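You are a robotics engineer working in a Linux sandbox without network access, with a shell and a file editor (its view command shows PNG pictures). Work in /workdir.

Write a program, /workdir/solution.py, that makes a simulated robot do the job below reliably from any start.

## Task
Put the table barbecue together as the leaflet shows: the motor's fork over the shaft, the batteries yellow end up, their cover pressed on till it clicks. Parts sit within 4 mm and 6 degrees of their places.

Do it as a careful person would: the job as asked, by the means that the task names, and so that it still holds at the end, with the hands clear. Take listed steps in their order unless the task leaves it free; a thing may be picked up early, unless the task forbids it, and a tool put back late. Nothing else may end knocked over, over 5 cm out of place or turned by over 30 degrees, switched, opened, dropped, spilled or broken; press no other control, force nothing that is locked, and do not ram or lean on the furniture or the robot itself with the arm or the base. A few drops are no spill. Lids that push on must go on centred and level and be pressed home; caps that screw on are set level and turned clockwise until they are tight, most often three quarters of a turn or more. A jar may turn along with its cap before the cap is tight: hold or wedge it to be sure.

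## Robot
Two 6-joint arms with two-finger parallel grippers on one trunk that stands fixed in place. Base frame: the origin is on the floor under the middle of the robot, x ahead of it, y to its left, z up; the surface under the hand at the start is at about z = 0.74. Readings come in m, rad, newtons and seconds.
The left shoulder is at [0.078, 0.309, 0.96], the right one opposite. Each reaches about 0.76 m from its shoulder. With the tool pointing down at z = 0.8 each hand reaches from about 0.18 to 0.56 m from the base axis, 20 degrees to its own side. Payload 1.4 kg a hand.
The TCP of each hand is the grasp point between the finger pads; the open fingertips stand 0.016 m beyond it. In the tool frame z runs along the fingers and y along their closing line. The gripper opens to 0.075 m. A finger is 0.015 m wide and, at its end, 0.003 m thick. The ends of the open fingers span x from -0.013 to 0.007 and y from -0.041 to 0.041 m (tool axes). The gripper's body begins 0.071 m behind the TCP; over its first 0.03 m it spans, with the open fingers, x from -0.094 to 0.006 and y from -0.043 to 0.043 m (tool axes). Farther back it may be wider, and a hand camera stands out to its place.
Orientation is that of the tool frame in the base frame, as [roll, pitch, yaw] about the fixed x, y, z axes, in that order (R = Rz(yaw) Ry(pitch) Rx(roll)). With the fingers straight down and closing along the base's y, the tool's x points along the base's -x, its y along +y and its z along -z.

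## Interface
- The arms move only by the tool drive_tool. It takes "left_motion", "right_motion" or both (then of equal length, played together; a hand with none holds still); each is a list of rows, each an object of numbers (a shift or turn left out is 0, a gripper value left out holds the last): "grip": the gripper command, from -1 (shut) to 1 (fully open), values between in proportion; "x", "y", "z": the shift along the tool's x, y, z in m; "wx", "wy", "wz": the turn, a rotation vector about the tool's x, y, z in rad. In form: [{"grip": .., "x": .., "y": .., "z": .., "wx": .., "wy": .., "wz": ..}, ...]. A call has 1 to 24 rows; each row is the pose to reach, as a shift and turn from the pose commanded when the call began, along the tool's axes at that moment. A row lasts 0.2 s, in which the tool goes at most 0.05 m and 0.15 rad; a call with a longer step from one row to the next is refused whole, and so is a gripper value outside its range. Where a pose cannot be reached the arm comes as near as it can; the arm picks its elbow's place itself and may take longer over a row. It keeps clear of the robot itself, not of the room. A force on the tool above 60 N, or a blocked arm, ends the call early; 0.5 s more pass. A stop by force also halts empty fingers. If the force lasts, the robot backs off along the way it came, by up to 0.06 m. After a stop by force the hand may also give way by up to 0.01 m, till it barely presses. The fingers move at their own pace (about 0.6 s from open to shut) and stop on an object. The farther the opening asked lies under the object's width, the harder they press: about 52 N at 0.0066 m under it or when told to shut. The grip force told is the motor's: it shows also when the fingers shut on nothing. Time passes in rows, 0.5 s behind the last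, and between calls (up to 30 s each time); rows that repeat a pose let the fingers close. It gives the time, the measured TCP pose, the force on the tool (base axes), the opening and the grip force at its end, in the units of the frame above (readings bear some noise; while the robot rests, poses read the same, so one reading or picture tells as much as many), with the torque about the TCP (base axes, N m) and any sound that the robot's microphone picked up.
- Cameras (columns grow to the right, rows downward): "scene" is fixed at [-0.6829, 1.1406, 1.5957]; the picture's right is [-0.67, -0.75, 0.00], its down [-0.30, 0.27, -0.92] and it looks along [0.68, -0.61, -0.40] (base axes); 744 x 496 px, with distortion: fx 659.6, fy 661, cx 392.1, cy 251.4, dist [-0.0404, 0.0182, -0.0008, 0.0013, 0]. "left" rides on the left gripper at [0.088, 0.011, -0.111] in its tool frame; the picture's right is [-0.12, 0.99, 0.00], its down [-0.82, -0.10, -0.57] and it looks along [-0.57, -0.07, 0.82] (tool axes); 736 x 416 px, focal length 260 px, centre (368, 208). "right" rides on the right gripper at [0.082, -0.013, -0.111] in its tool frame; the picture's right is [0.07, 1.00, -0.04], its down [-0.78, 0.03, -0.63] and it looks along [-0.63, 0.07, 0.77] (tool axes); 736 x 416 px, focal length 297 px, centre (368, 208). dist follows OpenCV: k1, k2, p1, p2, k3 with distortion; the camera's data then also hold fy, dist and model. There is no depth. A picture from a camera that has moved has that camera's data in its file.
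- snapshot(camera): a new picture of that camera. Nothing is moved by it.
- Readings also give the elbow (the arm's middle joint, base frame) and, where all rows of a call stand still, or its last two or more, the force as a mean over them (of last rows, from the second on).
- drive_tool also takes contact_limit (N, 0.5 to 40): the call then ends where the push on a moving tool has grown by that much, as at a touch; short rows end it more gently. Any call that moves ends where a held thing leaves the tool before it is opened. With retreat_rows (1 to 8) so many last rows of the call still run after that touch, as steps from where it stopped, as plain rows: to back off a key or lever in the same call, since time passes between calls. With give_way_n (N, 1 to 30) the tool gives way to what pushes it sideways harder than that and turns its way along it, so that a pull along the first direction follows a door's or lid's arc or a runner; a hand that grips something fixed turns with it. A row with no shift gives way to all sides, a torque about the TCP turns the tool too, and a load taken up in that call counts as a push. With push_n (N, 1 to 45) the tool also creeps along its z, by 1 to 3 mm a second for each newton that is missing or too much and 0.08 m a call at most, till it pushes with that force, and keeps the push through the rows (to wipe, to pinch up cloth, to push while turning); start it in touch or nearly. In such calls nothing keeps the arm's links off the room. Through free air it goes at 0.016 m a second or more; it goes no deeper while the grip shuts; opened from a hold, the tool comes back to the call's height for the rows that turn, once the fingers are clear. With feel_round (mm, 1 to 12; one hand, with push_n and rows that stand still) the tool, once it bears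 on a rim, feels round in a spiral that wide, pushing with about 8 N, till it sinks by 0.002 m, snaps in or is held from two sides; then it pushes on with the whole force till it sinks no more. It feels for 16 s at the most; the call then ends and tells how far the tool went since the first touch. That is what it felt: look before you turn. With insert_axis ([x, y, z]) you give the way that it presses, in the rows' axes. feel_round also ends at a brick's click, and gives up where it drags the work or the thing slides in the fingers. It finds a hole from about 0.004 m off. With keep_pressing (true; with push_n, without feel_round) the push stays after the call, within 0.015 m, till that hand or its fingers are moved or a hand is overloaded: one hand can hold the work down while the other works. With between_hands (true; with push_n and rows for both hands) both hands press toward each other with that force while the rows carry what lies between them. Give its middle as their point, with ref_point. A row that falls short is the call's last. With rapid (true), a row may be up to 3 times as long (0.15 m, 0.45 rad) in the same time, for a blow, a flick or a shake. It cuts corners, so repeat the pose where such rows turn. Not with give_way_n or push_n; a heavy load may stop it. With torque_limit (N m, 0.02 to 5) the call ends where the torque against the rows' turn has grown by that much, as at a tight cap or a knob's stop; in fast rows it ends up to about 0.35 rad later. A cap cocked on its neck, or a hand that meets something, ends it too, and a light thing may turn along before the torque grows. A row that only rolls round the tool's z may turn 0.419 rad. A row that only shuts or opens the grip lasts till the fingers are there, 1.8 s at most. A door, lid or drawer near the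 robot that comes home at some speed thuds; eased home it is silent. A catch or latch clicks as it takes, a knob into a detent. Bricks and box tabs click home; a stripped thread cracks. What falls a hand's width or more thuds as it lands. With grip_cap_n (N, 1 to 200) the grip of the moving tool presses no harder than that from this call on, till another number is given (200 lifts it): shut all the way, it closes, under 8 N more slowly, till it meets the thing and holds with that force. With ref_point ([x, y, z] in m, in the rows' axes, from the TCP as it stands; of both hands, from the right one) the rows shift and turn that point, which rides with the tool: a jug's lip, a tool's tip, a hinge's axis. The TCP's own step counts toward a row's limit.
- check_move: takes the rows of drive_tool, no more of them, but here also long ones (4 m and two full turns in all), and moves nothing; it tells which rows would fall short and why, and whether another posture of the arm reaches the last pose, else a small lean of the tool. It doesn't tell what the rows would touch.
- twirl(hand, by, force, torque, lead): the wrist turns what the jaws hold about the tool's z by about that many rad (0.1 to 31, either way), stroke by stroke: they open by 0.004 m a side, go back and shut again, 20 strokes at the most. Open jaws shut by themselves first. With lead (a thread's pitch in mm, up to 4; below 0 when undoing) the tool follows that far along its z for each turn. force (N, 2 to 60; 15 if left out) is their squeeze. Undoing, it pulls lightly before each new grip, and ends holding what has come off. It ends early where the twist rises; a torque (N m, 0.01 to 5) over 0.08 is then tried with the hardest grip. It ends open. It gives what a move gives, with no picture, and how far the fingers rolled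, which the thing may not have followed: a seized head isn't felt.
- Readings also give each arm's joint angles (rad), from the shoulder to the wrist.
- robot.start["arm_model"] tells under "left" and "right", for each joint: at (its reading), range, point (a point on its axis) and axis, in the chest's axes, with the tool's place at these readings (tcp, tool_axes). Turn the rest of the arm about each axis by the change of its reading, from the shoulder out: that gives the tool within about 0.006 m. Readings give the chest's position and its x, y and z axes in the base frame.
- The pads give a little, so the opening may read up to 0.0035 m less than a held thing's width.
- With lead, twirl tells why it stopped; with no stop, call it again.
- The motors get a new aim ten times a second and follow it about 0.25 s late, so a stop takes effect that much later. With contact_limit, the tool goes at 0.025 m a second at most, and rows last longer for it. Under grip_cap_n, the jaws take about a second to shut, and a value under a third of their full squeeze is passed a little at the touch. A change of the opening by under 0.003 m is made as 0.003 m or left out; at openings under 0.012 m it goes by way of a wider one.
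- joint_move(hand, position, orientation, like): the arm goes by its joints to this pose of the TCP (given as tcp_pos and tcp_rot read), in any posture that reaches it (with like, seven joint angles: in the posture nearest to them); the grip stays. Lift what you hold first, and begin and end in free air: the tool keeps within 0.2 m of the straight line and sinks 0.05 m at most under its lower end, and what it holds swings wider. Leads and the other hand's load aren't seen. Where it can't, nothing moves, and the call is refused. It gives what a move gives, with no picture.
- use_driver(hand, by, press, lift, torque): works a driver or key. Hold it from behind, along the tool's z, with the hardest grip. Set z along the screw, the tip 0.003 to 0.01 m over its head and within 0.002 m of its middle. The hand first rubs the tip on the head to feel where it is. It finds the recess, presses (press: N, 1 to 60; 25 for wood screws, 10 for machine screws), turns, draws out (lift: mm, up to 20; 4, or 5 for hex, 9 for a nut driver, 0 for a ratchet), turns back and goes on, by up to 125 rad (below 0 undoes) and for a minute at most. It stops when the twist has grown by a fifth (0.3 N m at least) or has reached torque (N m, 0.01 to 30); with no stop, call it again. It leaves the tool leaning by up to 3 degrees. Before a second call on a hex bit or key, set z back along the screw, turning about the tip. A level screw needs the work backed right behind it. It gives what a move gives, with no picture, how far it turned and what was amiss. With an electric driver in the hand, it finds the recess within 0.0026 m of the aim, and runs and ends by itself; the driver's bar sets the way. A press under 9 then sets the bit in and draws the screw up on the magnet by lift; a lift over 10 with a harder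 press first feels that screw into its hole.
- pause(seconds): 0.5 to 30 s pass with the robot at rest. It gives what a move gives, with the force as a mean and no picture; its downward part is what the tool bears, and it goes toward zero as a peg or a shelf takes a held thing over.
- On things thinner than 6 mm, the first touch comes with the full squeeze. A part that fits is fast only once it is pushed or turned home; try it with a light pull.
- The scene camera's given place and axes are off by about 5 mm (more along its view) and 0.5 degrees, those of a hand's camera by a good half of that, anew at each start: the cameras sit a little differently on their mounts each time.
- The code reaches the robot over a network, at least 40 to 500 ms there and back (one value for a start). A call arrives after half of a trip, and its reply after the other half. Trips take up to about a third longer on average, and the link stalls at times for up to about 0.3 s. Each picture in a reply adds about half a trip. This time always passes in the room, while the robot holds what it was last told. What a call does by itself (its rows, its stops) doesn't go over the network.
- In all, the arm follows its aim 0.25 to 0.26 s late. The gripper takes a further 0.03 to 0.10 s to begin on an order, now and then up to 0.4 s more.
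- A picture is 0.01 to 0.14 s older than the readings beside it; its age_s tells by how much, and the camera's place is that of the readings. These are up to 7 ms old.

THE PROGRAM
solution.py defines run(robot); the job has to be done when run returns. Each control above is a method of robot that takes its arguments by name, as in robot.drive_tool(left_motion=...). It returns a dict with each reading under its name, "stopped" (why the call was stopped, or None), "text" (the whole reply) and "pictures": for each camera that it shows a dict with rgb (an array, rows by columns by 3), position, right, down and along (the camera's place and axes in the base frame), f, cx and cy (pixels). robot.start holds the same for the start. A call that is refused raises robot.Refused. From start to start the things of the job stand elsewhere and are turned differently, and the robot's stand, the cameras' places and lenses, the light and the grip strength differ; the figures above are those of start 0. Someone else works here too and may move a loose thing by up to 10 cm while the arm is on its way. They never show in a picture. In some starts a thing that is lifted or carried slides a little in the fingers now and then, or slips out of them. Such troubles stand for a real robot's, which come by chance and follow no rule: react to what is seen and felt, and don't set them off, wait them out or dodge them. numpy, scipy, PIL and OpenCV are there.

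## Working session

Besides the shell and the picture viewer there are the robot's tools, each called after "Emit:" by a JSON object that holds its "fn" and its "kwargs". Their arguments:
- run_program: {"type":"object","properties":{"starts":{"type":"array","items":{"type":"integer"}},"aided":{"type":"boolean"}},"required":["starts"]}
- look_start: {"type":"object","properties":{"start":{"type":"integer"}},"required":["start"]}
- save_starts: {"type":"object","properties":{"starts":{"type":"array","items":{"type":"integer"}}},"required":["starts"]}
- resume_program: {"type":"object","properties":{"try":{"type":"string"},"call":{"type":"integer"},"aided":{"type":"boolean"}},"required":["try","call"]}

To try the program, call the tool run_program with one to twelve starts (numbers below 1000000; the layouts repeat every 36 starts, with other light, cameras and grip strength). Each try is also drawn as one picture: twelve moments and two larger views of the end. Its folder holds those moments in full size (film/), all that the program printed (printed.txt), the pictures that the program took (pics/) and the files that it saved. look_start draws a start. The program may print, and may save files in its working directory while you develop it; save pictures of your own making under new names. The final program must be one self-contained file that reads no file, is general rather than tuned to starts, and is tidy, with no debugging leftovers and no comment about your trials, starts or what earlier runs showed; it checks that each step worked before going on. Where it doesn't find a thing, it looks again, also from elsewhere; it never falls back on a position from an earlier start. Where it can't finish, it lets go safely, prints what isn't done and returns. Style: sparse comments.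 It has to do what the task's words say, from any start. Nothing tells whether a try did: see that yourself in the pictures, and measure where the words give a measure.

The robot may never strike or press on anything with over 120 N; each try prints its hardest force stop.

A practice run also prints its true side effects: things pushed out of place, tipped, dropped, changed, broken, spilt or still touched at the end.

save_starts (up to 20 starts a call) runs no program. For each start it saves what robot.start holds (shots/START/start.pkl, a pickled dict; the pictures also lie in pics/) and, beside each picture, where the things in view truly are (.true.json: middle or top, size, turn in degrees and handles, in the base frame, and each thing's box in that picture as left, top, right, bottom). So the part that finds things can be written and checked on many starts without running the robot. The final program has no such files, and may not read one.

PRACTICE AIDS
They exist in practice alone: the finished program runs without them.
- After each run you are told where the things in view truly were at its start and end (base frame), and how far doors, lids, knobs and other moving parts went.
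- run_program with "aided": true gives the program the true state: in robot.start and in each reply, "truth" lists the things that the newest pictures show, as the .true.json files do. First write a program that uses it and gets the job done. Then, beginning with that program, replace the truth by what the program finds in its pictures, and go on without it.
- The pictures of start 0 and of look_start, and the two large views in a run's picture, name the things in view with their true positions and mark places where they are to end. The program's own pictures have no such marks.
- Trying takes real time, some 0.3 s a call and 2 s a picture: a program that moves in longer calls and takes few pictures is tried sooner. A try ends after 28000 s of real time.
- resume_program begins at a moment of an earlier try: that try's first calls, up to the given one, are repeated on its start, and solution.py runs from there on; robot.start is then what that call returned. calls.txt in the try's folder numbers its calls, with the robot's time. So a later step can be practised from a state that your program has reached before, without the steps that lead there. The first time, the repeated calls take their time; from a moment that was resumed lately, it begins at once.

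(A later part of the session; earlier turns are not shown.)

View /workdir/runs/029_start30/film.png

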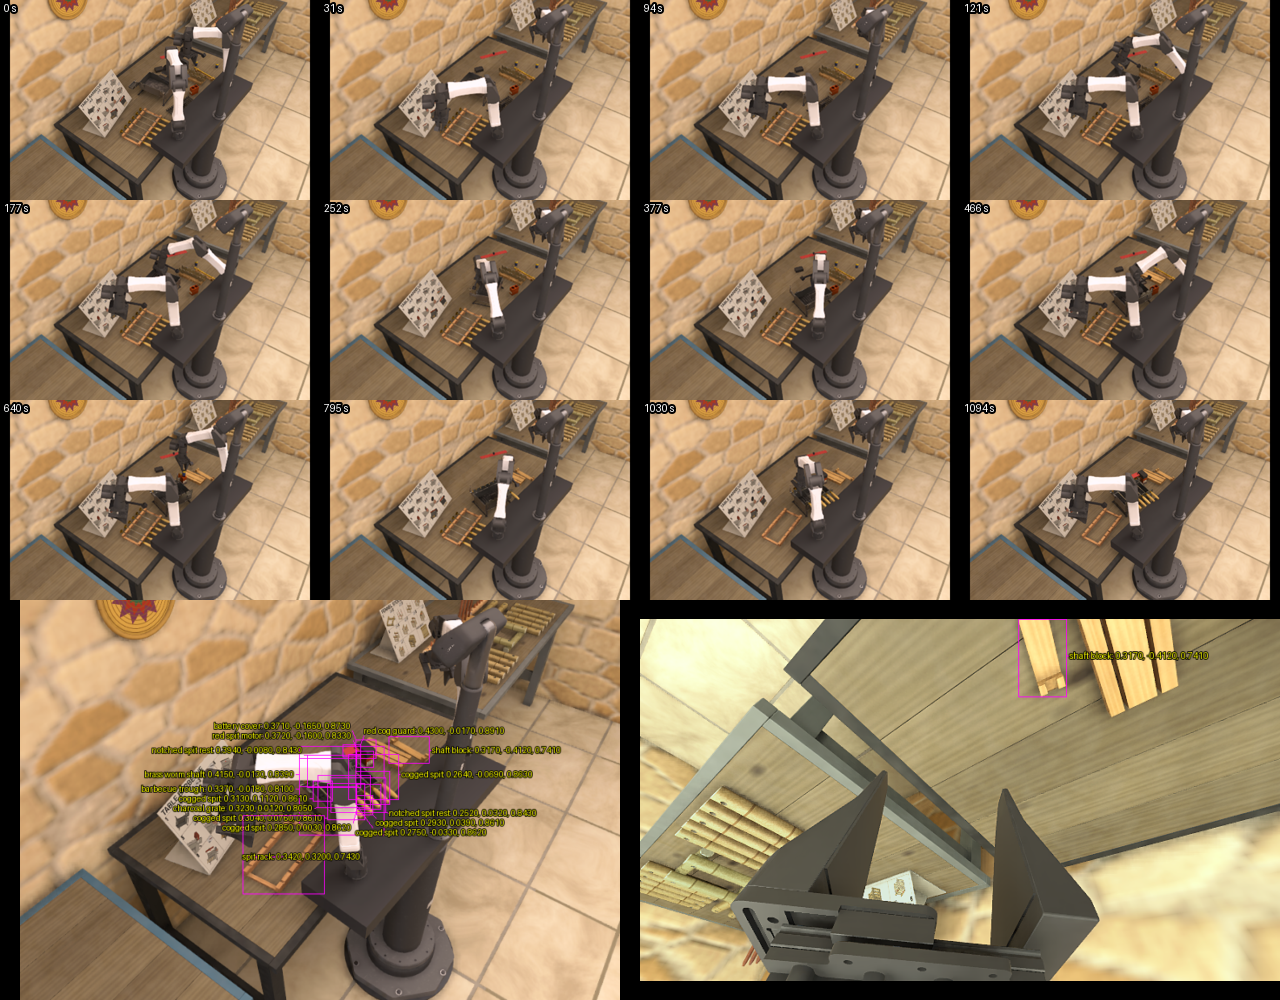

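```bash
cd /workdir && cat src/a_geom.py src/b_parts.py
```

```text
"""Puts the table barbecue together.

Every part is found by fitting the edges of a solid model to the pictures. The hands are
steered by where their own cameras see the part and its seat.
"""
from copy import copy
from functools import cache, partial
from itertools import product

import cv2
import numpy as np
from numpy.linalg import inv, norm
from scipy.linalg import block_diag
from scipy.sparse import csr_matrix
from scipy.sparse.csgraph import dijkstra
from scipy.spatial import ConvexHull
from scipy.spatial.transform import Rotation

MM = 0.001
DEG = np.pi / 180
UP = np.array([0.0, 0.0, 1.0])
HANDS = ("left", "right")


class Trouble(Exception):
    """A step has not worked."""


class Lost(Trouble):
    """A thing is not where it was thought to be."""

    def __init__(self, thing):
        super().__init__(f"the {thing.kind.name} is not where it should be")
        self.thing = thing


# ---------------------------------------------------------------- geometry

def pose(rotation=np.eye(3), position=(0, 0, 0)):
    count = np.broadcast_shapes(np.shape(rotation)[:-2], np.shape(position)[:-1])
    m = np.zeros(count + (4, 4))
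    m[..., :3, :3], m[..., :3, 3], m[..., 3, 3] = rotation, position, 1
    return m


def shift(x=0.0, y=0.0, z=0.0):
    return pose(position=np.stack(np.broadcast_arrays(x, y, z), -1))


def about(axis, angle):
    i, j = (axis + 1) % 3, (axis + 2) % 3
    m = np.zeros(np.shape(angle) + (3, 3))
    m[..., axis, axis] = 1
    m[..., i, i] = m[..., j, j] = np.cos(angle)
    m[..., j, i] = np.sin(angle)
    m[..., i, j] = -m[..., j, i]
    return m


rx, ry, rz = (partial(about, axis) for axis in range(3))


def turn(vector):
    matrix = Rotation.from_rotvec(np.reshape(vector, (-1, 3))).as_matrix()
    return matrix.reshape(np.shape(vector) + (3,))


def turn_of(rotation):
    return Rotation.from_matrix(rotation.reshape(-1, 3, 3)).as_rotvec().reshape(rotation.shape[:-1])


def unit(v):
    return v / np.maximum(norm(v, axis=-1, keepdims=True), 1e-12)


def wrap(angle, period=2 * np.pi):
    return (angle + period / 2) % period - period / 2


def yaw_of(m):
    return np.arctan2(m[..., 1, 0], m[..., 0, 0])


def apply(m, points):
    """The points moved by a pose, or by each of many poses."""
    origin = m[:3, 3] if m.ndim == 2 else m[..., None, :3, 3]
    return np.asarray(points) @ m[..., :3, :3].mT + origin


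def nudged(m, twist):
    """The pose shifted by twist[:3] and turned about its own origin by twist[3:]."""
    return pose(turn(twist[..., 3:]) @ m[..., :3, :3], m[..., :3, 3] + twist[..., :3])


def twist_between(a, b):
    return np.concatenate([b[..., :3, 3] - a[..., :3, 3],
                           turn_of(b[..., :3, :3] @ a[..., :3, :3].mT)], -1)


def lever(arm):
    """Maps a twist about one point to the twist about a point that lies `arm` from it."""
    m = np.eye(6)
    m[:3, 3:] = np.cross(arm, np.eye(3))
    return m


def both(rotation):
    return np.kron(np.eye(2), rotation)


def sigmas(x, y, z, roll, pitch, yaw):
    return np.array([x * MM, y * MM, z * MM, roll * DEG, pitch * DEG, yaw * DEG])


def combinations(*values):
    return [grid.ravel() for grid in np.meshgrid(*values, indexing="ij")]


# ---------------------------------------------------------------- solid models

class Solid:
    """A convex solid between two rings of corners. Edges are rows of x, y, z and a radius."""

    def __init__(self, low, high, edges=None):
        low, high = np.asarray(low, float), np.asarray(high, float)
        self.corners = np.r_[low, high]
        if edges is None:
            edges = np.r_[ring_edges(low), ring_edges(high), with_radius(np.stack([low, high], 1))]
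        self.edges = edges


def with_radius(pairs):
    return np.concatenate([pairs, np.zeros((len(pairs), 2, 1))], 2)


def ring_edges(ring):
    return with_radius(np.stack([ring, np.roll(ring, 1, 0)], 1))


def circle(centre, axis, radius):
    a = unit(np.cross(axis, np.eye(3)[np.argmin(np.abs(axis))]))
    b = np.cross(unit(np.asarray(axis, float)), a)
    t = np.arange(24)[:, None] * np.pi / 12
    return np.asarray(centre) + radius / np.cos(np.pi / 24) * (np.cos(t) * a + np.sin(t) * b)


def prism(outline, axis, low, high):
    outline = np.asarray(outline, float)
    return Solid(np.insert(outline, axis, low, 1), np.insert(outline, axis, high, 1))


def box(x0, x1, y0, y1, z0, z1):
    return prism([(x0, y0), (x1, y0), (x1, y1), (x0, y1)], 2, z0, z1)


def walls(x0, x1, y0, y1, z0, z1, t):
    return [box(x0, x1, y0, y0 + t, z0, z1), box(x0, x1, y1 - t, y1, z0, z1),
            box(x0, x0 + t, y0 + t, y1 - t, z0, z1), box(x1 - t, x1, y0 + t, y1 - t, z0, z1)]


def rod(a, b, ra, rb=None, rims=(True, True)):
    a, b = np.asarray(a, float), np.asarray(b, float)
    rb = ra if rb is None else rb
    rings = circle(a, b - a, ra), circle(b, b - a, rb)
    edges = [np.array([[[*a, side * ra], [*b, side * rb]] for side in (1, -1)])]
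    edges += [ring_edges(ring) for ring, sharp in zip(rings, rims) if sharp]
    return Solid(*rings, np.concatenate(edges))


class Shape:
    """A union of convex solids, given in millimetres, with points along its edges. Its round
    solids may look thicker or thinner by the share `ragged`."""

    def __init__(self, solids, marks=(), step=2.5, ragged=0.0):
        self.ragged = ragged
        faces = [np.unique(ConvexHull(s.corners).equations.round(3), axis=0) for s in solids]
        self.first = np.cumsum([0] + [len(f) for f in faces[:-1]])
        self.faces = (np.concatenate(faces) * [1, 1, 1, MM]).astype(np.float32)
        self.hulls = [s.corners * MM for s in solids]
        self.corners = np.concatenate(self.hulls)
        self.low, self.high = self.corners.min(0), self.corners.max(0)
        self.middle = (self.low + self.high) / 2
        self.extent = norm(self.corners - self.middle, axis=1).max()

        edges = np.concatenate([s.edges for s in solids] + list(marks)) * MM
        along = edges[:, 1] - edges[:, 0]
        length = norm(along[:, :3], axis=1)
        count = np.maximum(1, np.round(length / (step * MM))).astype(int)
        index = np.repeat(np.arange(len(edges)), count)
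        share = np.concatenate([(np.arange(n) + 0.5) / n for n in count])
        samples = edges[index, 0] + share[:, None] * along[index]
        tangent = unit(along[index, :3])

        a = unit(np.cross(tangent, [0.53, 0.64, 0.55]))
        b = np.cross(tangent, a)
        filled = sum(self.depth(samples[:, :3] + 0.4 * MM * (np.cos(t) * a + np.sin(t) * b)) > 0
                     for t in np.arange(16) * np.pi / 8)
        marked = index >= len(edges) - sum(len(m) for m in marks)
        keep = marked | (samples[:, 3] != 0) | (filled < 8)
        self.source = index[keep], share[keep]  # build: drop
        self.points, self.radius = samples[keep, :3], samples[keep, 3]
        self.tangent, self.length = tangent[keep], (length / count)[index][keep]
        probes = np.r_[self.corners, self.points]
        self.probes = probes[np.unique(np.floor(probes / 0.012), axis=0, return_index=True)[1]]

    def joined(self, pieces):
        """This shape as it looks with other shapes on it, each at a pose in its axes."""
        whole = copy(self)
        for shape, at in pieces:
            whole.first = np.r_[whole.first, len(whole.faces) + shape.first]
            whole.faces = np.r_[whole.faces, np.float32(shape.faces @ inv(at))]
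            whole.points = np.r_[whole.points, apply(at, shape.points)]
            whole.tangent = np.r_[whole.tangent, shape.tangent @ at[:3, :3].T]
            whole.radius = np.r_[whole.radius, shape.radius]
            whole.length = np.r_[whole.length, shape.length]
        return whole

    def heights(self, points):
        return self.faces[:, :3] @ points.T.astype(np.float32) + self.faces[:, 3:]

    def depth(self, points):
        """How far each point lies inside the shape; outside, about minus its distance."""
        return -np.maximum.reduceat(self.heights(points), self.first).min(0)

    def distance(self, points, within):
        """About how far each point is from the shape; only roughly where that is over `within`."""
        far = norm(points - points.clip(self.low, self.high), axis=-1)
        near = far < within
        if near.any():
            far[near] = np.maximum(-self.depth(points[near]), np.where(far[near] > 0, far[near], -1))
        return far

    def hides(self, eye, points, margin=-0.2 * MM):
        if len(points) * len(self.faces) > 300000:
            return np.concatenate([self.hides(eye, some, margin) for some in np.array_split(points, 2)])
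        start = self.heights(eye[None]) - np.float32(margin)
        rate = self.heights(points) - np.float32(margin) - start
        rate[np.abs(rate) < 1e-9] = 1e-9
        at = -start / rate
        enter = np.maximum.reduceat(np.where(rate < 0, at, 0), self.first)
        leave = np.minimum.reduceat(np.where(rate > 0, at, 1), self.first)
        return (np.maximum(enter, 0) < np.minimum(leave, 1)).any(0)

    def outline(self, eye):
        """Edge points as seen from the eye; those of round solids lie on the silhouette."""
        side = unit(np.cross(self.tangent, self.points - eye))
        return self.points + self.radius[:, None] * side
from a_geom import *  # build: drop


# ---------------------------------------------------------------- the kit, at its nominal size

SIDES = (1, -1)
NOTCHES, SLOTS = np.outer((38.5, 46), np.arange(6) - 2.5)
TROUGH_FLOOR = np.transpose(combinations(np.arange(-100, 101, 25), np.arange(-50, 51, 25), 45)) * MM


def trough_solids():
    solids = walls(-120.6, 120.6, -72.3, 72.3, 45.4, 109.2, 2.8)
    solids += [box(-117.8, 117.8, -69.5, 69.5, 45.4, 47.7)]
    for sx in SIDES:
        for sy in SIDES:
            solids += [box(sx * 72.4, sx * 101.4, sy * 77.4, sy * 80.3, 79.5, 109.2),
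                       box(sx * 72.4, sx * 75.4, sy * 72.3, sy * 77.4, 79.5, 109.2),
                       box(sx * 98.4, sx * 101.4, sy * 72.3, sy * 77.4, 79.5, 109.2),
                       rod((sx * 112.7, sy * 52.7, 45.4), (sx * 112.7, sy * 82.6, 2), 3.7,
                           rims=(0, 0)),
                       box(sx * 105.9, sx * 119.5, sy * 72.9, sy * 86.6, 0, 1)]
        ends = sx * 120.6, sx * 126.5
        pin = sx * 123.4, 113.8
        solids += [rod((sx * 112.7, -78.6, 3), (sx * 112.7, 78.6, 3), 3, rims=(0, 0)),
                   box(*ends, 48.3, 121.3, 88.2, 106.9),
                   prism([(85.1, 106.9), (92.6, 106.9), (92.6, 114.2), (90, 119), (85.1, 119)],
                         0, *ends),
                   prism([(121.3, 106.9), (100.6, 106.9), (100.6, 114.2), (103.2, 119),
                          (121.3, 119)], 0, *ends),
                   rod((*pin, 119), (*pin, 158), 2.9, rims=(0, 0)),
                   rod((*pin, 148), (*pin, 150), 7.6),
                   rod((*pin, 158), (*pin, 165), 2.9, 1.2, rims=(0, 1))]
    solids += walls(139.1, 181.4, 60.9, 132, 67.9, 84.2, 2.95)
    return solids + [box(142, 178.5, 63.8, 129.1, 67.9, 71.3), box(120.6, 139.1, 59, 70, 61.6, 71.3)]


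def grate_solids():
    """Most of the bars have no edges, lest they be taken for their neighbours."""
    bars = [box(x - 2.6, x + 2.6, -65.5, 65.5, 6.5, 9.8) for x in np.linspace(-111, 111, 14)]
    for bar in bars[1:4] + bars[5:9] + bars[10:-1]:
        bar.edges = bar.edges[:0]
    return ([box(-16.5, 16.5, -3.7, 3.7, 9.8, 39.8), box(-20.7, 20.7, -5.5, 5.5, 39.8, 54.4)]
            + [box(-113.5, 113.5, s * 53.1, s * 58.7, 0, 6.5) for s in SIDES] + bars)


def rest_solids():
    def flank(x, side):
        return [(x + side * 3.4, 20), (x + side * 3.4, 29), (x + side * 8.2, 36.9)]

    teeth = [flank(a, 1) + flank(b, -1)[::-1] for a, b in zip(NOTCHES, NOTCHES[1:])]
    teeth += [flank(s * NOTCHES[-1], s) + [(s * 120.3, 36.9), (s * 120.3, 20)] for s in SIDES]
    return ([box(-120.3, 120.3, -1.7, 1.7, 0, 20)] + [prism(t, 1, -1.7, 1.7) for t in teeth]
            + [box(s * 76, s * 97.4, -1.7, 1.7, -27.2, 0) for s in SIDES])


def rest_rack_solids():
    return ([box(-105.7, 105.7, -43.4, 43.4, 0, 5.7), box(-105.7, 105.7, -18.6, 18.6, 5.7, 21.8)]
            + [box(-105.7, 105.7, s * 23.9, s * 43.4, 5.7, 21.8) for s in SIDES])


def turned(*sections):
    """Round sections along x, each as its two ends, their radii and which rims are sharp."""
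    return [rod((a, 0, 0), (b, 0, 0), ra, rb, rims) for a, b, ra, rb, *rims in sections]


def shaft_solids():
    return turned((-137.7, -117, 2.5, 2.5, 1, 0), (-117, -113.5, 5, 6.05, 1, 0),
                  (-113.5, 113.5, 6.05, 6.05, 0, 0), (113.5, 117, 6.05, 5, 0, 1),
                  (117, 137.7, 2.5, 2.5, 0, 1))


def cradle_solids():
    solids = [box(-96.3, 96.3, -17.3, 17.3, 0, 4.6)]
    for s in SIDES:
        solids += [box(s * 74.2, s * 89.4, -17.3, 17.3, 4.6, 14.1)]
        solids += [box(s * 74.2, s * 89.4, t * 7.7, t * 17.3, 14.1, 21.9) for t in SIDES]
    return solids


def motor_solids():
    return ([box(-17.2, 17.2, -31.5, 31.5, 0.6, 65), box(-27.8, -17.2, -8.6, 8.6, 44.5, 46.7)]
            + [box(-27.8, -17.2, s * 4.6, s * 8.6, 33, 44.5) for s in SIDES],
            rims(13, (0, 15.2, 65.1), (0, -15.2, 65.1)))


def battery_solids():
    return ([rod((0, 0, 0.2), (0, 0, 45.6), 12.3, rims=(1, 0)),
             rod((0, 0, 45.6), (0, 0, 46.5), 12.3, 11.4, rims=(0, 1))], rims(12.3, (0, 0, 32.3)))


def cover_solids():
    mouth = box(-17.8, 17.8, -32.2, 32.2, 0.1, 1).corners[:4]
    return [box(-20.6, 20.6, -35, 35, 0.2, 28.7)], [ring_edges(mouth)]


def spit_solids():
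    return turned((-135.7, -120, 6.6, 8.7, 1, 0), (-120, -85, 8.7, 9.6, 0, 0),
                  (-85, -55.8, 9.6, 7, 0, 1), (-55.8, -41.7, 6.7, 6.7, 0, 1),
                  (-41.7, 119, 2.2, 2.2, 0, 0), (119, 131.8, 4.3, 4.3, 1, 0),
                  (131.8, 135.7, 12.8, 12.8, 1, 1))


def spit_rack_solids():
    blocks = list(zip([-143.9, *(SLOTS + 4)], [*(SLOTS - 4), 143.9]))
    return ([box(s * 57.5, s * 72.8, -143.9, 143.9, 0, 21.2) for s in SIDES]
            + [box(s * 57.5, s * 72.8, *block, 21.2, 26.3) for s in SIDES for block in blocks]
            + [box(-57.5, 57.5, s * 129.7, s * 143.9, 0, 8.9) for s in SIDES])


def guard_solids():
    knob = [rod((0, 0, 2.8), (0, 0, 11.2), 5.2, rims=(1, 0)),
            rod((0, 0, 11.2), (0, 0, 23.2), 9.4, rims=(1, 0)),
            rod((0, 0, 23.2), (0, 0, 24.6), 9.4, 8, rims=(0, 1))]
    return [box(-133.7, 133.7, -20.1, 20.1, 0, 2.5)] + knob, rims(3.8, (123.3, 0, 2.5), (-123.3, 0, 2.5))


def leaflet_solids(size):
    """A board that leans back over its foot. Only the board has edges."""
    wedge = prism(size * np.array([(0, 1), (150, 261), (200, 0)]), 1, -210 * size, 210 * size)
    wedge.edges = ring_edges(wedge.corners[[0, 1, 4, 3]])
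    return [wedge]


def rims(radius, *centres):
    return [ring_edges(circle(centre, UP, radius)) for centre in centres]


DOWN = np.diag([-1.0, 1.0, -1.0])
ALONG, ACROSS, AROUND = (0, 180), (90, -90), range(0, 360, 15)
ROLLS = (0, 12, -12, 25, -25, 40, -40)
RESCUE = 4.5  # the cost of a hold that is meant for fallen parts
PITCHES = (-30, -15, 0, 10, 20, 30, 40, 47, 52, 56, 60)
FLAT, ALL_ROUND = range(46, 68, 2), range(-180, 180, 15)


def holds(point, headings, width, cost=0.0, pitches=PITCHES, lean=0):
    return [(*point, heading, pitch, width, cost, lean) for heading in headings for pitch in pitches]


def tip_holds(back, height, headings, width, cost):
    """Holds that fall short of a part's middle, for parts at the very end of the arm's reach."""
    return [row for heading in headings
            for row in holds(rz(heading * DEG) @ (-back, 0, height), [heading], width, cost, FLAT)]


class Holds:
    """Ways to grip a kind of part: the pads' middle, the tool's axes, the width and a cost."""

    def __init__(self, families):
        rows = np.reshape(sum(families, []), (-1, 8))
        heading, pitch, width, cost, lean = rows[:, 3:].T
        self.points, self.widths = rows[:, :3] * MM, width * MM
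        self.axes = rx(lean * DEG) @ rz(heading * DEG) @ ry(-pitch * DEG) @ DOWN
        self.costs = cost + ((pitch / 40) ** 2 - pitch.clip(None, 0) / 40).clip(None, 2.5)
        self.usual = (heading % 45 == 0) & (pitch % 10 == 0) & (cost < 1.1)
        self.rows = rows  # dev


class Kind:
    """A kind of thing. `yaws` and `rolls` are the turns that leave it the same, `twins` those that
    nearly do, and `lies` those that it can rest in. `lift` and `entry` tell how deep it sits in its
    rack and in its seat, `slack` how loosely, and `play` how far the jaws open past it. It counts
    as seen when the share `plain` of its edges is found."""

    def __init__(self, name, shape, yaws=ALONG, rolls=(0,), twins=(), lies=(np.eye(3),), holds=(),
                 lift=10, entry=0, slack=(1, 1), play=14, plain=0.4):
        self.name, self.shape, self.holds, self.plain = name, shape, Holds(holds), plain
        roll, yaw = combinations(rolls, yaws)
        self.turns, self.period = pose(rz(yaw * DEG) @ rx(roll * DEG)), 2 * np.pi / len(yaws)
        self.turn_costs = (roll != 0) * (2 + np.abs(roll) / 30)
        middle = shift(z=shape.middle[2])
        self.twins = [middle @ pose(twin) @ inv(middle) for twin in twins]
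        self.lies = [pose(lie, -(shape.corners @ lie[2]).min() * UP) for lie in lies]
        self.lift, self.entry, self.play = lift * MM, entry * MM, play * MM
        self.slack = np.multiply(slack, MM)


QUARTER = np.pi / 2
TROUGH = Kind("trough", Shape(trough_solids()), (0,), play=9, plain=0.35, holds=(
    [holds((x, s * 70.9, 93), ALONG, 2.5, abs(x) / 150) for s in SIDES for x in (-45, 0, 45)]
    + [holds((t * 87, s * 74.9, 95), ALONG, 10.8, 0.7) for s in SIDES for t in SIDES]
    + [holds((s * 119.2, y, 93), ACROSS, 2.5, 0.4) for s in SIDES for y in (-30, 15)]))
GRATE = Kind("grate", Shape(grate_solids()), entry=62, slack=(4, 4), plain=0.33,
             holds=[holds((0, 0, 46), ALONG, 11.6), holds((0, 0, 46), ACROSS, 42.4, 0.6),
                    holds((0, 0, 48), ACROSS, 42.4, 1, (-22, -8))])
REST = Kind("spit rest", Shape(rest_solids()), lies=[rx(QUARTER)], lift=22, entry=27, plain=0.3,
            holds=[holds((x, 0, 19), ALONG, 3.3, abs(x) / 60) for x in (-38.5, 0, 38.5)]
            + [holds((x, -s * 6, 18.45), ALONG, 37, RESCUE + abs(x) / 60, [0], s * 90)
               for x in (-38.5, 0, 38.5) for s in SIDES])
SHAFT = Kind("worm shaft", Shape(shaft_solids(), ragged=0.08), rolls=ROLLS, lift=14, entry=11, slack=(3, 1.4),
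             play=9, plain=0.28,
             holds=[holds((x, 0, 2), ALONG, 13.4, abs(x) / 35 + 0.4 * (lean == 0), lean=lean)
                    for x in (-40, 0, 40) for lean in (0, -8)]
             + [holds((s * 80, 0, 2), ALONG, 13.4, RESCUE) for s in SIDES])
MOTOR = Kind("motor", Shape(*motor_solids(), 1.5), (0,), twins=[rz(np.pi), rx(np.pi), ry(np.pi)],
             lies=[rx(k * QUARTER) for k in range(4)] + [ry(QUARTER), ry(-77 * DEG)], entry=12.5,
             holds=[holds((0, 0, 50), ALONG, 63.4), holds((0, 0, 58), ACROSS, 34.6, 0.4),
                    holds((0, 0, 33), ALONG, 63.4, RESCUE, ALL_ROUND),
                    holds((0, 0, 16), ACROSS, 34.6, RESCUE, [p for p in ALL_ROUND if abs(p) > 80])])
BATTERY = Kind("battery", Shape(*battery_solids(), 1.5), AROUND, twins=[ry(np.pi)],
               lies=[ry(k * QUARTER) for k in range(3)], entry=29.5,
               holds=[holds((0, 0, 40), AROUND, 25), tip_holds(4, 44, (0, 5, 10), 25, 2),
                      holds((0, 0, 27), [0], 25, RESCUE, ALL_ROUND)]
               + [holds((0, -3 * s, 23.3), [0], 46.5, RESCUE + 1, [0], 90 * s) for s in SIDES])
COVER = Kind("battery cover", Shape(*cover_solids(), 1.5), twins=[rx(np.pi)],
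             lies=[np.eye(3), rx(QUARTER), ry(QUARTER)], entry=28,
             holds=[holds((0, 0, 17), ACROSS, 41.6), holds((0, 0, 21), ALONG, 70.5, 3),
                    tip_holds(14, 21, ACROSS, 41.6, 1.5), tip_holds(26, 22, ACROSS, 41.6, 2.5),
                    tip_holds(14, 22, ALONG, 70.5, 4.5),
                    holds((0, 0, 14.5), ACROSS, 41.6, RESCUE, ALL_ROUND),
                    holds((0, 0, 14.5), [0], 70.5, RESCUE + 1, ALL_ROUND)]
             + [holds((-14, 0, 14.5), [0], 28.7, RESCUE, range(30, 151, 15), 90 * s) for s in SIDES])
SPIT = Kind("spit", Shape(spit_solids()), (0,), ROLLS, lift=14, entry=17, slack=(3, 1.2), play=6,
            holds=[holds((x, 0, 0), ALONG, 3.8, x / 100) for x in (0, 35)]
            + [holds((-80, 0, 0), ALONG, 18, 1), holds((80, 0, 0), ALONG, 3.8, RESCUE)])
GUARD = Kind("cog guard", Shape(*guard_solids()), lies=[np.eye(3), rx(116 * DEG)], entry=16, slack=(3.4, 2),
             holds=[holds((0, 0, 17), AROUND, 19.2), tip_holds(4, 21, AROUND, 19.2, 2)])
REST_RACK = Kind("rack of the rests", Shape(rest_rack_solids()))
CRADLE = Kind("cradle of the shaft", Shape(cradle_solids()))
SPIT_RACK = Kind("rack of the spits", Shape(spit_rack_solids()), (0,))
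LEAFLETS = [Kind("leaflet", Shape(leaflet_solids(size), step=6), (0,), plain=0.72)
            for size in np.arange(0.86, 1.15, 0.02)]

# What each rack holds, where, and how loosely.
STOCK = {REST_RACK: [(REST, (0, s * 21.2, 31.8), sigmas(2, 1.5, 0.5, 3, 0.2, 0.4)) for s in SIDES],
         CRADLE: [(SHAFT, (0, 0, 21.9), sigmas(2, 0.8, 0.5, 0, 0.2, 0.4))],
         SPIT_RACK: [(SPIT, (-37.9, y, 23.5), sigmas(2, 1.2, 0.7, 0, 0.3, 0.6)) for y in SLOTS]}

# The leaflet's steps, with each part's seat in the trough's axes: its place and its turn.
STEPS = ([(GRATE, (0, 0, 47.7), 0)]
         + [(REST, (0, s * 74.85, 110.5), 0) for s in SIDES]
         + [(SHAFT, (0.8, 96.6, 110.6), 0), (MOTOR, (160.25, 96.45, 72.1), 0)]
         + [(BATTERY, (160.25, 96.45 + s * 15.2, 107.6), 0) for s in SIDES]
         + [(COVER, (160.25, 96.45, 131), 0)]
         + [(SPIT, (x, -38.7, 133.6), 90) for x in NOTCHES[::-1]]
         + [(GUARD, (0, 113.8, 150.6), 0)])
```

```bash
cd /workdir && cat src/g_plan.py
```

```text
from f_find import *  # build: drop


# ---------------------------------------------------------------- planning

REGRIP_COST, DRAG_COST, PULL_COST, HOPELESS_COST = 2.5, 2.0, 4.6, 9.0


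class Planner(Finder):
    """Chooses grips, places to set parts down, and where the trough has to stand."""

    def grips(self, kind):
        holds = kind.holds
        return pose(holds.axes, holds.points * self.scale - PAD * holds.axes[..., 2])

    def opening(self, kind, hold):
        width = kind.holds.widths[hold] * self.scale
        return np.clip(WIDEST, width + 0.009, width + 2 * kind.play)

    def lift(self, thing):
        """How far a part has to be raised to come free."""
        kind = thing.kind
        return 0.008 + (kind.entry if thing.rides_on(self.trough) or thing.fallen else kind.lift)

    def seat_on_trough(self, step):
        _, place, yaw = STEPS[step]
        return pose(rz(yaw * DEG), np.multiply(place, MM * self.scale))

    def riders(self):
        """The trough and all that is on it."""
        return [thing for thing in self.things if thing.rides_on(self.trough)]

    # grips

    def strain(self, arm, tools, rise, rough=False):
        """What it costs to come near the arm's limits at the poses and `rise` above them."""
        solve = arm.joints_for if rough else arm.solve
        spare = np.minimum(solve(tools)[1], solve(shift(z=rise) @ tools)[1]) - 0.03 * rough
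        return np.where(spare > 0.025, 8 * (0.25 - spare).clip(0), np.inf)

    def pick_costs(self, arm, thing, at=None, ignore=()):
        """For each hold, the cost of taking the thing by it, and the best of its like turns."""
        kind, real = thing.kind, at is None
        tools = (thing.at if real else at) @ kind.turns[:, None] @ self.grips(kind)
        distinct, first, back = np.unique(tools.reshape(-1, 16).round(5) + 0, True, True, axis=0)
        distinct = distinct.reshape(-1, 4, 4)
        lift = self.lift(thing) if real else 0.018
        costs = self.strain(arm, distinct, lift)
        for tool in thing.tried * real:
            costs += 2 * np.exp(-norm(twist_between(tool, distinct) * np.repeat([50, 4], 3), axis=1) ** 2)
        holds = first % tools.shape[1]
        widths = kind.holds.widths[holds] * self.scale
        for width in np.unique(widths[np.isfinite(costs)]):
            some = np.isfinite(costs) & (widths == width)
            there = distinct[some]
            angles = arm.solve(np.array([there, there @ shift(z=-0.04), shift(z=lift) @ there]))[0]
            gaps = self.clearance(arm, angles, self.opening(kind, holds[some][0]),
                                  ignore=ignore if real else [thing]).min(0)
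            if real:
                shut = self.clearance(arm, angles[0], width + 0.004, ignore=[thing, *ignore])
                gaps = np.minimum(gaps, shut + 0.001)
            tight = 500 * max(0, width + 0.009 - WIDEST)
            costs[some] += tight + np.where(gaps > 0.002, 100 * (0.004 - gaps).clip(0), np.inf)
        costs = costs[back].reshape(tools.shape[:2]) + kind.turn_costs[:, None]
        return costs.min(0), costs.argmin(0)

    def taking(self, thing):
        return min((self.pick_costs(arm, thing)[0] + thing.kind.holds.costs).min() for arm in self.arms)

    def room_costs(self, arm, step):
        """For each hold, the cost of its own, and none but if the hand has room at the seat."""
        kind, size = STEPS[step][0], pose(np.eye(3) * self.scale)
        bodies = [self.trough.body] + [(STEPS[k][0].shape, self.trough.at @ self.seat_on_trough(k) @ size)
                                       for k in range(step)]
        tools = self.trough.at @ self.seat_on_trough(step) @ self.grips(kind)
        costs = kind.holds.costs.copy()
        for width in np.unique(kind.holds.widths):
            some, balls = kind.holds.widths == width, arm.hand_balls(width * self.scale + 0.004)
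            radii = balls[:, 3] + 0.005 * (balls[:, 3] > 0.008)
            gaps = self.gap(apply(tools[some], balls[:, :3]), radii, bodies)
            costs[some] += np.where(gaps > -0.003, 500 * (0.001 - gaps).clip(0), np.inf)
        return costs

    def seat_costs(self, arm, step):
        kind = STEPS[step][0]
        tools = self.trough.at @ self.seat_on_trough(step) @ self.grips(kind)
        costs = self.room_costs(arm, step) + self.strain(arm, tools, kind.entry + 0.02)
        some = np.isfinite(costs)
        if some.any():
            gaps = self.clearance(arm, arm.solve(tools[some])[0], 0.03,
                                  ignore=self.riders() + [self.parts[step]])
            costs[some] += np.where(gaps > 0.008, 0, np.inf)
        return costs

    def plan_direct(self, step):
        """The cheapest arm, hold and like turn that bring a step's part to its seat in one go."""
        plans = []
        for arm in self.arms:
            costs, turns = self.pick_costs(arm, self.parts[step])
            costs += self.seat_costs(arm, step)
            plans.append((costs.min(), arm, costs.argmin(), turns[costs.argmin()]))
        return min(plans, key=lambda plan: plan[0])

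    # the table from above

    def free_map(self, bodies, above=0.0):
        """Each cell's distance from the bodies' parts that stand higher than `above`."""
        free = np.ones(MAP_SIZE, np.uint8)
        for shape, placement in bodies:
            for hull in shape.hulls:
                corners = apply(placement, hull)
                if corners[:, 2].max() > self.level + above:
                    patch(free, corners, 0)
        return cv2.distanceTransform(free, cv2.DIST_L2, 5).clip(0, 100) * CELL

    def mark_table(self):
        """The table is trusted only as far as things stand on it."""
        area = np.zeros(MAP_SIZE, np.uint8)
        patch(area, np.concatenate([apply(thing.body[1], thing.kind.shape.corners)
                                    for thing in self.things if thing.parent is self.table]), 1)
        self.inland = cv2.distanceTransform(area, cv2.DIST_L2, 5) * CELL

    def free_spots(self, thing, lie, keep_off=()):
        """Poses on the table where the thing has room, and a cost for tight ones."""
        period = thing.kind.period if abs(lie[2, 2]) > 0.9 else 2 * np.pi
        x, y, yaw = combinations(np.arange(0.2, 0.72, 0.025), np.arange(-0.75, 0.5, 0.025),
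                                 np.arange(0, period - DEG, 30 * DEG))
        spots = pose(rz(yaw), np.c_[x, y, 0 * x + self.level])
        bodies = [t.body for t in self.things if t is not thing] + list(keep_off)
        outline = footprint(apply(lie, thing.kind.shape.probes) * self.scale)
        room = least_on(self.free_map(bodies), spots, outline)
        good = (room > 0.018) & (least_on(self.inland, spots, outline) > 0.003)
        return spots[good] @ self.lying(lie), 40 * (0.045 - room[good]).clip(0)

    def stopovers(self, thing, picks, seats, keep_off):
        """Batches of spots to set a part down at, with their costs: first those from which it may
        go straight on, and for a fallen part then roomy ones, to turn it over in."""
        kind, grips = thing.kind, self.grips(thing.kind)
        spots, crowded = self.free_spots(thing, kind.lies[0], keep_off)

        def cheapest(arm, costs):
            holds = [k for k in np.lexsort((costs, ~kind.holds.usual)) if np.isfinite(costs[k])][:40]
            turns = kind.turns[kind.turn_costs == 0]
            tools = (turns[::len(turns) // 6 or 1, None] @ grips[holds]).reshape(-1, 4, 4)
            return (self.strain(arm, spots[:, None] @ tools, 0.02, rough=True)
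                    + np.resize(costs[holds], len(tools))).min(1, initial=np.inf)

        rough = (np.minimum(*map(cheapest, self.arms, picks + kind.holds.costs))
                 + np.minimum(*map(cheapest, self.arms, seats))
                 + crowded + norm(spots[:, :3, 3] - thing.at[:3, 3], axis=1))
        order = np.argsort(rough)[:min(60, np.isfinite(rough).sum())]
        for first in range(0, len(order), 10):
            yield [(spots[k], crowded[k]) for k in order[first:first + 10]]
        roomy = []
        for lie, arm in product(kind.lies * int(thing.fallen), self.arms):
            spots, crowded = self.free_spots(thing, lie, keep_off)
            order = np.argsort(crowded + 5 * np.abs(norm((spots[:, :3, 3] - arm.foot)[:, :2], axis=1) - 0.36)
                               + np.abs(spots[:, 1, 3]))
            firsts = np.unique(spots[order, :3, :3].round(3) + 0, True, axis=0)[1]
            roomy += [(spots[k], crowded[k]) for k in order[firsts]]
        if roomy:
            yield roomy

    def plan_shift(self, step, keep_off=()):
        """Where to set a step's part down on the cheapest way to its seat: arm, hold, turn, spot."""
        thing, kind = self.parts[step], STEPS[step][0]
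        picks, likes = np.swapaxes([self.pick_costs(arm, thing) for arm in self.arms], 0, 1)
        seats = np.array([kind.holds.costs if keep_off else self.seat_costs(arm, step) for arm in self.arms])
        for batch in self.stopovers(thing, picks, seats, keep_off):
            spots, crowded = zip(*batch)
            there, turns = np.moveaxis([[self.pick_costs(arm, thing, spot) for arm in self.arms]
                                        for spot in spots], 2, 0)
            to_go = seats
            for _ in range(1 + 3 * thing.fallen):
                onward = (there + to_go).min((1, 2)) + crowded + REGRIP_COST
                costs = there + kind.holds.costs + onward[:, None, None]
                to_go = np.minimum(seats, costs.min(0))
            if np.isfinite(costs + picks).any():
                best = spot, side, hold = np.unravel_index((costs + picks).argmin(), costs.shape)
                return self.arms[side], hold, int(likes[side, hold]), spots[spot] @ kind.turns[int(turns[best])]
        return None

    def plan_press(self, step):
        """An arm, and where its fingertips go on the top of a seated part, in the trough's axes."""
        heading, pitch = combinations(np.arange(0, 360, 15) * DEG, np.arange(0, 25, 5) * DEG)
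        touches = (self.seat_on_trough(step) @ shift(z=STEPS[step][0].shape.high[2] * self.scale)
                   @ pose(rz(heading) @ ry(-pitch) @ DOWN) @ shift(z=-0.015))
        tools, plans = self.trough.at @ touches, []
        for arm in self.arms:
            gaps = self.clearance(arm, arm.solve(tools)[0], 0.024, ignore=[self.parts[step]])
            costs = (self.strain(arm, tools, 0.03) + 8 * pitch + np.abs(np.sin(heading))
                     + np.where(gaps > 0.002, 0, np.inf))
            plans.append((costs.min(), arm, touches[costs.argmin()]))
        return min(plans, key=lambda plan: plan[0])

    def plan_pull(self, thing):
        """How to draw a far part nearer under a fingertip, which is best hooked over its far
        edge: the arm, its pose and the way."""
        shape, placement = thing.body
        corners = apply(placement, shape.corners)
        top = np.r_[apply(placement, shape.middle)[:2], corners[:, 2].max()]
        arm = min(self.arms, key=lambda one: norm(top - one.foot))
        if thing.parent is not self.table or norm(top - arm.foot) < 0.57:
            return None
        radial = np.arctan2(*(top - arm.foot)[1::-1])
        line = top + np.outer(np.arange(60) * MM, rz(radial)[:, 0])
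        edge = (shape.depth(apply(inv(placement), line[:50] - 0.002 * UP)) > 0).sum()
        heading, pitch, roll, out = combinations(radial + np.arange(-30, 31, 10) * DEG, np.arange(30, 81, 5) * DEG,
                                                 np.array([-90, -60, -30, 30, 60, 90]) * DEG, (4, edge + 2, edge + 8))
        axes = rz(heading) @ ry(-pitch) @ DOWN @ rz(roll)
        tips = finger_sections()[0] * MM + [0, WIDEST / 2, 0]
        tips = np.r_[tips, tips * [1, -1, 1]] @ axes.mT
        low = tips[..., 2:] < tips[..., 2:].min(1, keepdims=True) + MM
        tools = pose(axes, line[out.astype(int)] - (tips * low).sum(1) / low.sum(1))

        def costs(tools):
            gaps = self.clearance(arm, arm.solve(tools)[0], WIDEST, ignore=[thing])
            return self.strain(arm, shift(z=-0.006) @ tools, 0.02) + np.where(gaps > 0.009, 0, np.inf)

        first = (costs(tools) + 4 * tools[:, 2, 2] + 3 * np.abs(np.cos(roll))
                 + 3 * (out < edge) + (out < edge + 8))
        tools, first = tools[np.isfinite(first)], first[np.isfinite(first)]
        room = self.free_map([t.body for t in self.things if t is not thing])
        outline, plans = footprint(corners - top), []
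        for angle in radial + np.arange(-60, 61, 20) * DEG if len(tools) else ():
            ways, worst = np.outer(np.arange(11) * -0.015, rz(angle)[:, 0]), 0
            gaps = least_on(room, pose(position=top + ways), outline)
            for way, gap in zip(ways[1:], gaps[1:]):
                worst = np.maximum(worst, first + costs(shift(*way) @ tools))
                if gap < min(0.02, gaps[0] - 0.003) or np.isinf(worst).all():
                    break
                if norm(way) > 0.02:
                    taking = self.pick_costs(arm, thing, shift(*way) @ thing.at)[0] + thing.kind.holds.costs
                    cost = worst.min() + min(taking.min(), HOPELESS_COST) + 10 * norm(top + way - arm.foot)
                    plans.append((cost + 6 * norm(way), arm, tools[worst.argmin()], way))
        return min(plans, key=lambda plan: plan[0])[1:] if plans else None

    # the trough's place

    def stand_costs(self, stands, steps, rough):
        """For each pose of the trough, what the steps would cost. The first has to be possible."""
        total = np.zeros(len(stands))
        for step, holds in steps:
            kind, alive = STEPS[step][0], np.isfinite(total)
            best = np.full(alive.sum(), np.inf if step == steps[0][0] else HOPELESS_COST)
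            for arm, costs in zip(self.arms, holds):
                for hold in np.nonzero(np.isfinite(costs) & kind.holds.usual)[0]:
                    open_to = best > costs[hold]
                    if open_to.any():
                        tools = stands[alive][open_to] @ (self.seat_on_trough(step) @ self.grips(kind)[hold])
                        cost = costs[hold] + self.strain(arm, tools, kind.entry + 0.025, rough)
                        rear = apply(tools, [arm.mount[:3, 3], (-0.08, 0, -0.08)])
                        cost[rear[..., 0].min(1) < 0.19] = np.inf
                        best[open_to] = np.minimum(best[open_to], cost)
            total[alive] += best
            total[total > total.min() + 16] = np.inf
        return total

    def rehearse(self, stand, steps):
        """What the steps would cost with the trough at one pose, minding all that is in the way."""
        before, total = [(thing.parent, thing.local) for thing in self.things], 0
        self.trough.local = inv(self.table.at) @ stand
        for step in steps:
            thing = self.parts[step]
            picks = np.array([self.pick_costs(arm, thing)[0] for arm in self.arms])
            seats = np.array([self.seat_costs(arm, step) for arm in self.arms])
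            regrip = REGRIP_COST if thing.parent is self.table else np.inf
            total += min((picks + seats).min(), min(picks.min() + regrip, 2 * HOPELESS_COST)
                         + min(seats.min(), 2 * HOPELESS_COST)) * (1 + (step == steps[0]))
            thing.parent, thing.local = self.trough, self.seat_on_trough(step)
        for thing, (parent, local) in zip(self.things, before):
            thing.parent, thing.local = parent, local
        return total

    def plan_drag(self, steps, reluctance):
        """The trough's way to the best place for the steps, and the small parts that bar it."""
        here, riders = self.trough.at, self.riders()
        grid = [here[0, 3] + np.arange(-30, 8) * 0.018, here[1, 3] + np.arange(-14, 15) * 0.018,
                yaw_of(here) + np.arange(-20, 21) * 9 * DEG]
        x, y, yaw = combinations(*grid)
        number = np.arange(len(x)).reshape([len(g) for g in grid])
        stands, start = pose(rz(yaw), np.c_[x, y, 0 * x + here[2, 3]]), number[30, 14, 20]

        outline = footprint(np.concatenate([apply(inv(here) @ t.body[1], t.kind.shape.probes)
                                            for t in riders] + [TROUGH_FLOOR * self.scale]))
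        tiers = np.array([0, 0.036, 0.053, 0.075])
        tier = np.searchsorted(tiers, outline[:, 2] - 0.005).clip(1) - 1
        near = np.nonzero((least_on(self.inland, stands, outline[tier == 0]) > 0.012)
                          | (norm(stands[:, :3, 3] - here[:3, 3], axis=1) < 0.04)
                          & (np.abs(yaw - yaw[start]) < 10 * DEG))[0]

        def gaps(things, tiers):
            least, bodies = np.zeros(len(stands)), [thing.body for thing in things]
            least[near] = np.min([least_on(self.free_map(bodies, above), stands[near], outline[tier == k])
                                  for k, above in enumerate(tiers)], 0)
            return least

        rest = [t for t in self.things if t not in riders and t.rides_on(self.table)]
        small = [t for t in rest if t.kind in (MOTOR, BATTERY, COVER)]
        groups = [[t for t in rest if t not in small]] + [[t] for t in small]
        passing = np.array([gaps(group, tiers) for group in groups])
        beside = np.array([gaps([t for t in group if t in self.parts], 0 * tiers) for group in groups])
        crowded = 60 * (0.03 - beside).clip(0) + 4 * (beside < 0.005)
        crowded[0] /= 4

        moves = np.array([m for m in product((-1, 0, 1), repeat=3) if any(m)])
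        inner = np.intersect1d(number[1:-1, 1:-1, 1:-1], near)
        tails = np.repeat(inner, len(moves))
        heads = tails + np.tile(moves @ number.strides // number.itemsize, len(inner))
        lengths = np.tile(norm(moves * [0.018, 0.018, 0.025], axis=1), len(inner))
        ways = []
        for stays in product((True, False), repeat=len(small)):
            stays = np.array([True, *stays])
            gap = passing[stays].min(0)
            free = gap[heads] > min(0.009, gap[start] - 0.002)
            weights = lengths * (2 + 500 * (0.025 - gap[heads]).clip(0))
            graph = csr_matrix((weights[free], (tails[free], heads[free])), (len(x), len(x)))
            cost, before = dijkstra(graph, indices=start, return_predecessors=True)
            cost += reluctance * (cost > 0) + REGRIP_COST * (~stays).sum() + crowded[stays].sum(0)
            ways.append((cost, before, [t for t, stay in zip(small, stays[1:]) if not stay]))

        holds = []
        for step in steps:
            regrip = REGRIP_COST if self.parts[step].parent is self.table else np.inf
            holds.append((step, [self.room_costs(arm, step) + np.minimum(
                self.pick_costs(arm, self.parts[step], ignore=riders)[0], regrip) for arm in self.arms]))
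        way = np.min([cost for cost, _, _ in ways], 0)
        goals = np.nonzero(np.isfinite(way))[0]
        for rough in (True, False):
            total = way[goals] + self.stand_costs(stands[goals], holds, rough)
            goals = goals[np.argsort(total)[:min(200, np.isfinite(total).sum())]]
        trials = [start]
        for goal in goals:
            apart = norm(twist_between(stands[goal], stands[trials]) * np.repeat([1, 0.12], 3), axis=1)
            if len(trials) < 10 and apart.min() > 0.005 * len(trials):
                trials.append(goal)
        path = [min(trials, key=lambda goal: way[goal] + self.rehearse(stands[goal], steps))]
        _, before, barring = min(ways, key=lambda one: one[0][path[0]])
        while path[-1] != start:
            path.append(before[path[-1]])
        corners = np.c_[x, y, yaw][path[::-1]]
        corners[1:-1] = (corners[:-2] + 2 * corners[1:-1] + corners[2:]) / 4
        return pose(rz(corners[:, 2]), np.insert(corners[:, :2], 2, here[2, 3], 1)), barring

    def plan_trough_grip(self, path):
        """The arm and hold that take the trough farthest along its way."""
        grips, riders, plans = self.grips(TROUGH), self.riders(), []
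        for arm in self.arms:
            costs = self.pick_costs(arm, self.trough)[0] + TROUGH.holds.costs
            for hold in np.nonzero(np.isfinite(costs))[0]:
                angles, spare = arm.solve(path @ grips[hold])
                free = (spare > 0.025) & (self.clearance(arm, angles, 0.02, ignore=riders) > 0.012)
                reach = np.cumprod(free).sum()
                while 1 < reach < len(path) and spare[reach - 1] < 0.12:
                    reach -= 1
                cost = costs[hold] + 4 * (0.25 - spare[reach - 1]).clip(0)
                plans.append((cost - 0.6 * reach - 3 * (reach == len(path)), arm, hold, reach))
        plans = [plan for plan in plans if plan[3] > 1]
        return min(plans, key=lambda plan: plan[0])[1:] if plans else None
```

```bash
cd /workdir && grep -n "TRUNK" src/*.py && cat dev/eo.py && cat dev/hook.py | head -80
```

```text
src/e_room.py:6:TRUNK = Shape([box(-150, 148, -430, 430, 830, 897), box(-90, 50, -60, 60, 0, 1700)]
src/e_room.py:63:        for hull in TRUNK.hulls:
src/e_room.py:245:        least = (TRUNK.distance(centres, radii + 0.05) - radii)[..., own[:-3]].min(-1) - 0.022
src/e_room.py:251:        least = np.minimum(least, self.gap(centres, radii, bodies + [(TRUNK, np.eye(4))]))
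# eo.py RUNS: compact end offsets from seats (aided runs)
import sys,pickle,glob; sys.path.insert(0,'/workdir/src')
from b_parts import *
for f in sorted(sum([glob.glob(f'/workdir/runs/{r}*/log.pkl') for r in sys.argv[1:]],[])):
    D=pickle.load(open(f,'rb')); T={}
    for _,_,r in D['log']:
        N={}
        for a in r.get('truth') or []: N.setdefault(a['name'].split()[-1],[]).append(a)
        for k,v in N.items():
            if k!='spit' or len(v)==6: T[k]=v
    t=T['trough'][0]; s=t['size'][0]/.312
    M=pose(rz(t['yaw']*DEG),(*t['centre'][:2],t['foot_top_z'][0]+.002))@shift(-.025*s,-.0225*s)
    P=lambda n:np.array([apply(inv(M),a['centre'])/s/MM for a in T[n]])
    sp=P('spit'); sp=sp[np.argsort(-sp[:,0])]
    print(f.split('/')[3][1:],'spit y',(sp[:,1]+38.7).round(1),'shaft',P('shaft')[0,0].round(1),'grate',P('grate')[0,:2].round(1),'guard',(P('guard')[0,:2]-[0,113.8]).round(1))
# ---- dev hooks: logging
import pickle, time, traceback, builtins
np.set_printoptions(precision=2,suppress=True,linewidth=200)
LOG=[]; FITS=[]; OUT=[]; T0=time.time()
def print(*a,**k): OUT.append(' '.join(str(x) for x in a))
def say(*a): print(*a); builtins.print(*a)
NOTES=[]
def note(a):
    print('NOTE',a,len(LOG))
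    if len(a)<3 or a not in NOTES[-1:]: NOTES.append(a)
class Tap:
    def __init__(s,r): s.r=r; s.start=r.start; s.Refused=r.Refused; LOG.append(('start',{},s.slim(r.start))); s.clock=0
    def slim(s,r):
        r=dict(r); r['pictures']={c:{**p,'rgb':cv2.imencode('.png',p['rgb'])[1]} for c,p in r.get('pictures',{}).items()}; return r
    def __getattr__(s,n):
        def f(**k):
            try: r=getattr(s.r,n)(**k)
            except s.r.Refused as e: print('   REFUSED',n,e); LOG.append((n,k,{'refused':str(e)})); raise
            LOG.append((n,k,s.slim(r))); s.clock=r.get('clock',s.clock)
            odd={a:b for a,b in r.items() if not a.startswith(('left_','right_','chest','left joints','right joints')) and a not in('text','pictures','clock','truth','taken','stopped','stops so far')}
            if odd or r['stopped']: print('   !!',len(LOG)-1,n,str(odd or r['stopped'])[:260])
            return r
        return f
_fit=Room.fit
def fit(s,view,thing,*a,**k):
    t=time.time(); F=_fit(s,view,thing,*a,**k); d=twist_between(thing.at,F.at)/sigmas(1,1,1,1,1,1)
    sl,no=s.expect(view,thing)
    FITS.append(dict(pic=view.id,kind=thing.kind.name,camera=view.camera,guess=thing.at,at=F.at,scale=s.scale,score=F.score,length=F.length,spread=sl@s.belief.spread@sl.T+no,others=[(o.kind.name,o.at) for o in s.things if o is not thing]))
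    print(f'     fit {len(FITS)-1} pic {view.id} {thing.kind.name} {F.score:.2f}/{F.length:.0f} d',d.round(1),f'scale {s.scale:.4f}')
    return F
Room.fit=fit
MASKS={}
def tight(s,arm,g,path):
    G=s.clearance(arm,path,arm.width,s.load_of(arm)); G0=s.clearance(arm,path,arm.width); A=s.gap_between_arms(arm,path)-.02; k=np.minimum(G,A).argmin()
    c,r,tool=arm.balls(path[k],arm.width)
    if arm.held: l=apply(tool,s.load_of(arm)); c=np.r_[c,l]; r=np.r_[r,0*l[:,0]]
    w=min([(s.gap(c,r,[t.body]),t.kind.name) for t in s.things if t is not arm.held]+[(s.gap(c,r,[(TRUNK,np.eye(4))]),'trunk')])
    print(f'  TIGHT {g:.2f} at {k}/{len(path)} all {G[k]*1000:.0f} noload {G0[k]*1000:.0f} arms {A[k]*1000:.0f} {w[1]} {w[0]*1000:.0f}',path[0],path[-1])
Room.tight=tight
_look=Room.look
def look(s,arm=None):
    v=_look(s,arm); v.id=len(LOG)-1; MASKS[v.id]=np.packbits(v.clear); return v
Room.look=look
def finish():
    import re
    say(re.sub(r'(spit:[lr]\d+@-?\d+ ){6}','SP ',' '.join(NOTES)).replace(' is not where it should be',' LOST').replace('[the ','[')[:900],f'{time.time()-T0:.0f}s')
    open('out.txt','w').write('\n'.join(OUT)); pickle.dump(dict(log=LOG,fits=FITS,masks=MASKS),open('log.pkl','wb')); pickle.dump(STATES,open('states.pkl','wb'))
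import io,zlib,glob
STATES={}
def dump_state(job):
    G={id(v):k for k,v in globals().items() if isinstance(v,(Kind,Shape)) or isinstance(v,type) and v.__module__==Job.__module__}
    G.update({id(k):f'LEAFLETS[{i}]' for i,k in enumerate(LEAFLETS)})
    class P(pickle.Pickler):
        def persistent_id(s,o): return 'robot' if o is job.robot else 'none' if isinstance(o,View) else G.get(id(o))
    b=io.BytesIO(); P(b).dump(job); STATES[len(LOG)-1]=zlib.compress(b.getvalue(),1); print('STATE',len(LOG)-1)
def load_state(robot,run,call):
    class U(pickle.Unpickler):
        def persistent_load(s,k): return robot if k=='robot' else None if k=='none' else eval(k)
    return U(io.BytesIO(zlib.decompress(pickle.load(open(f'/workdir/runs/{run}/states.pkl','rb'))[call]))).load()
def dumping(cls,name):
    f=getattr(cls,name)
    def g(s,*a,**k):
        if isinstance(s.robot,Tap): dump_state(s)
        return f(s,*a,**k)
    setattr(cls,name,g)
dumping(Job,'act')
def tru(*names):
    r=[r for _,_,r in LOG if r.get('truth')]
    return ' | '.join(f"{x['name'].split()[-1]} {x['centre']} {x['yaw']:.0f} t{x.get('tilt')}" for x in (r[-1]['truth'] if r else []) if x['name'].split()[-1] in names)
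def truths():
    T={}
    for _,_,r in LOG:
        t=r.get('truth') or []
        if isinstance(t,dict): t=t['things']
        N={}
        for a in t: N.setdefault(a['name'].split()[-1],{})[tuple(a['centre'])]=a
        for n,v in N.items():
            if len(v)>=len(T.get(n,[])): T[n]=list(v.values())
    return T
def from_truth(job,T,wide=sigmas(3,3,.3,.15,.15,2)):
```

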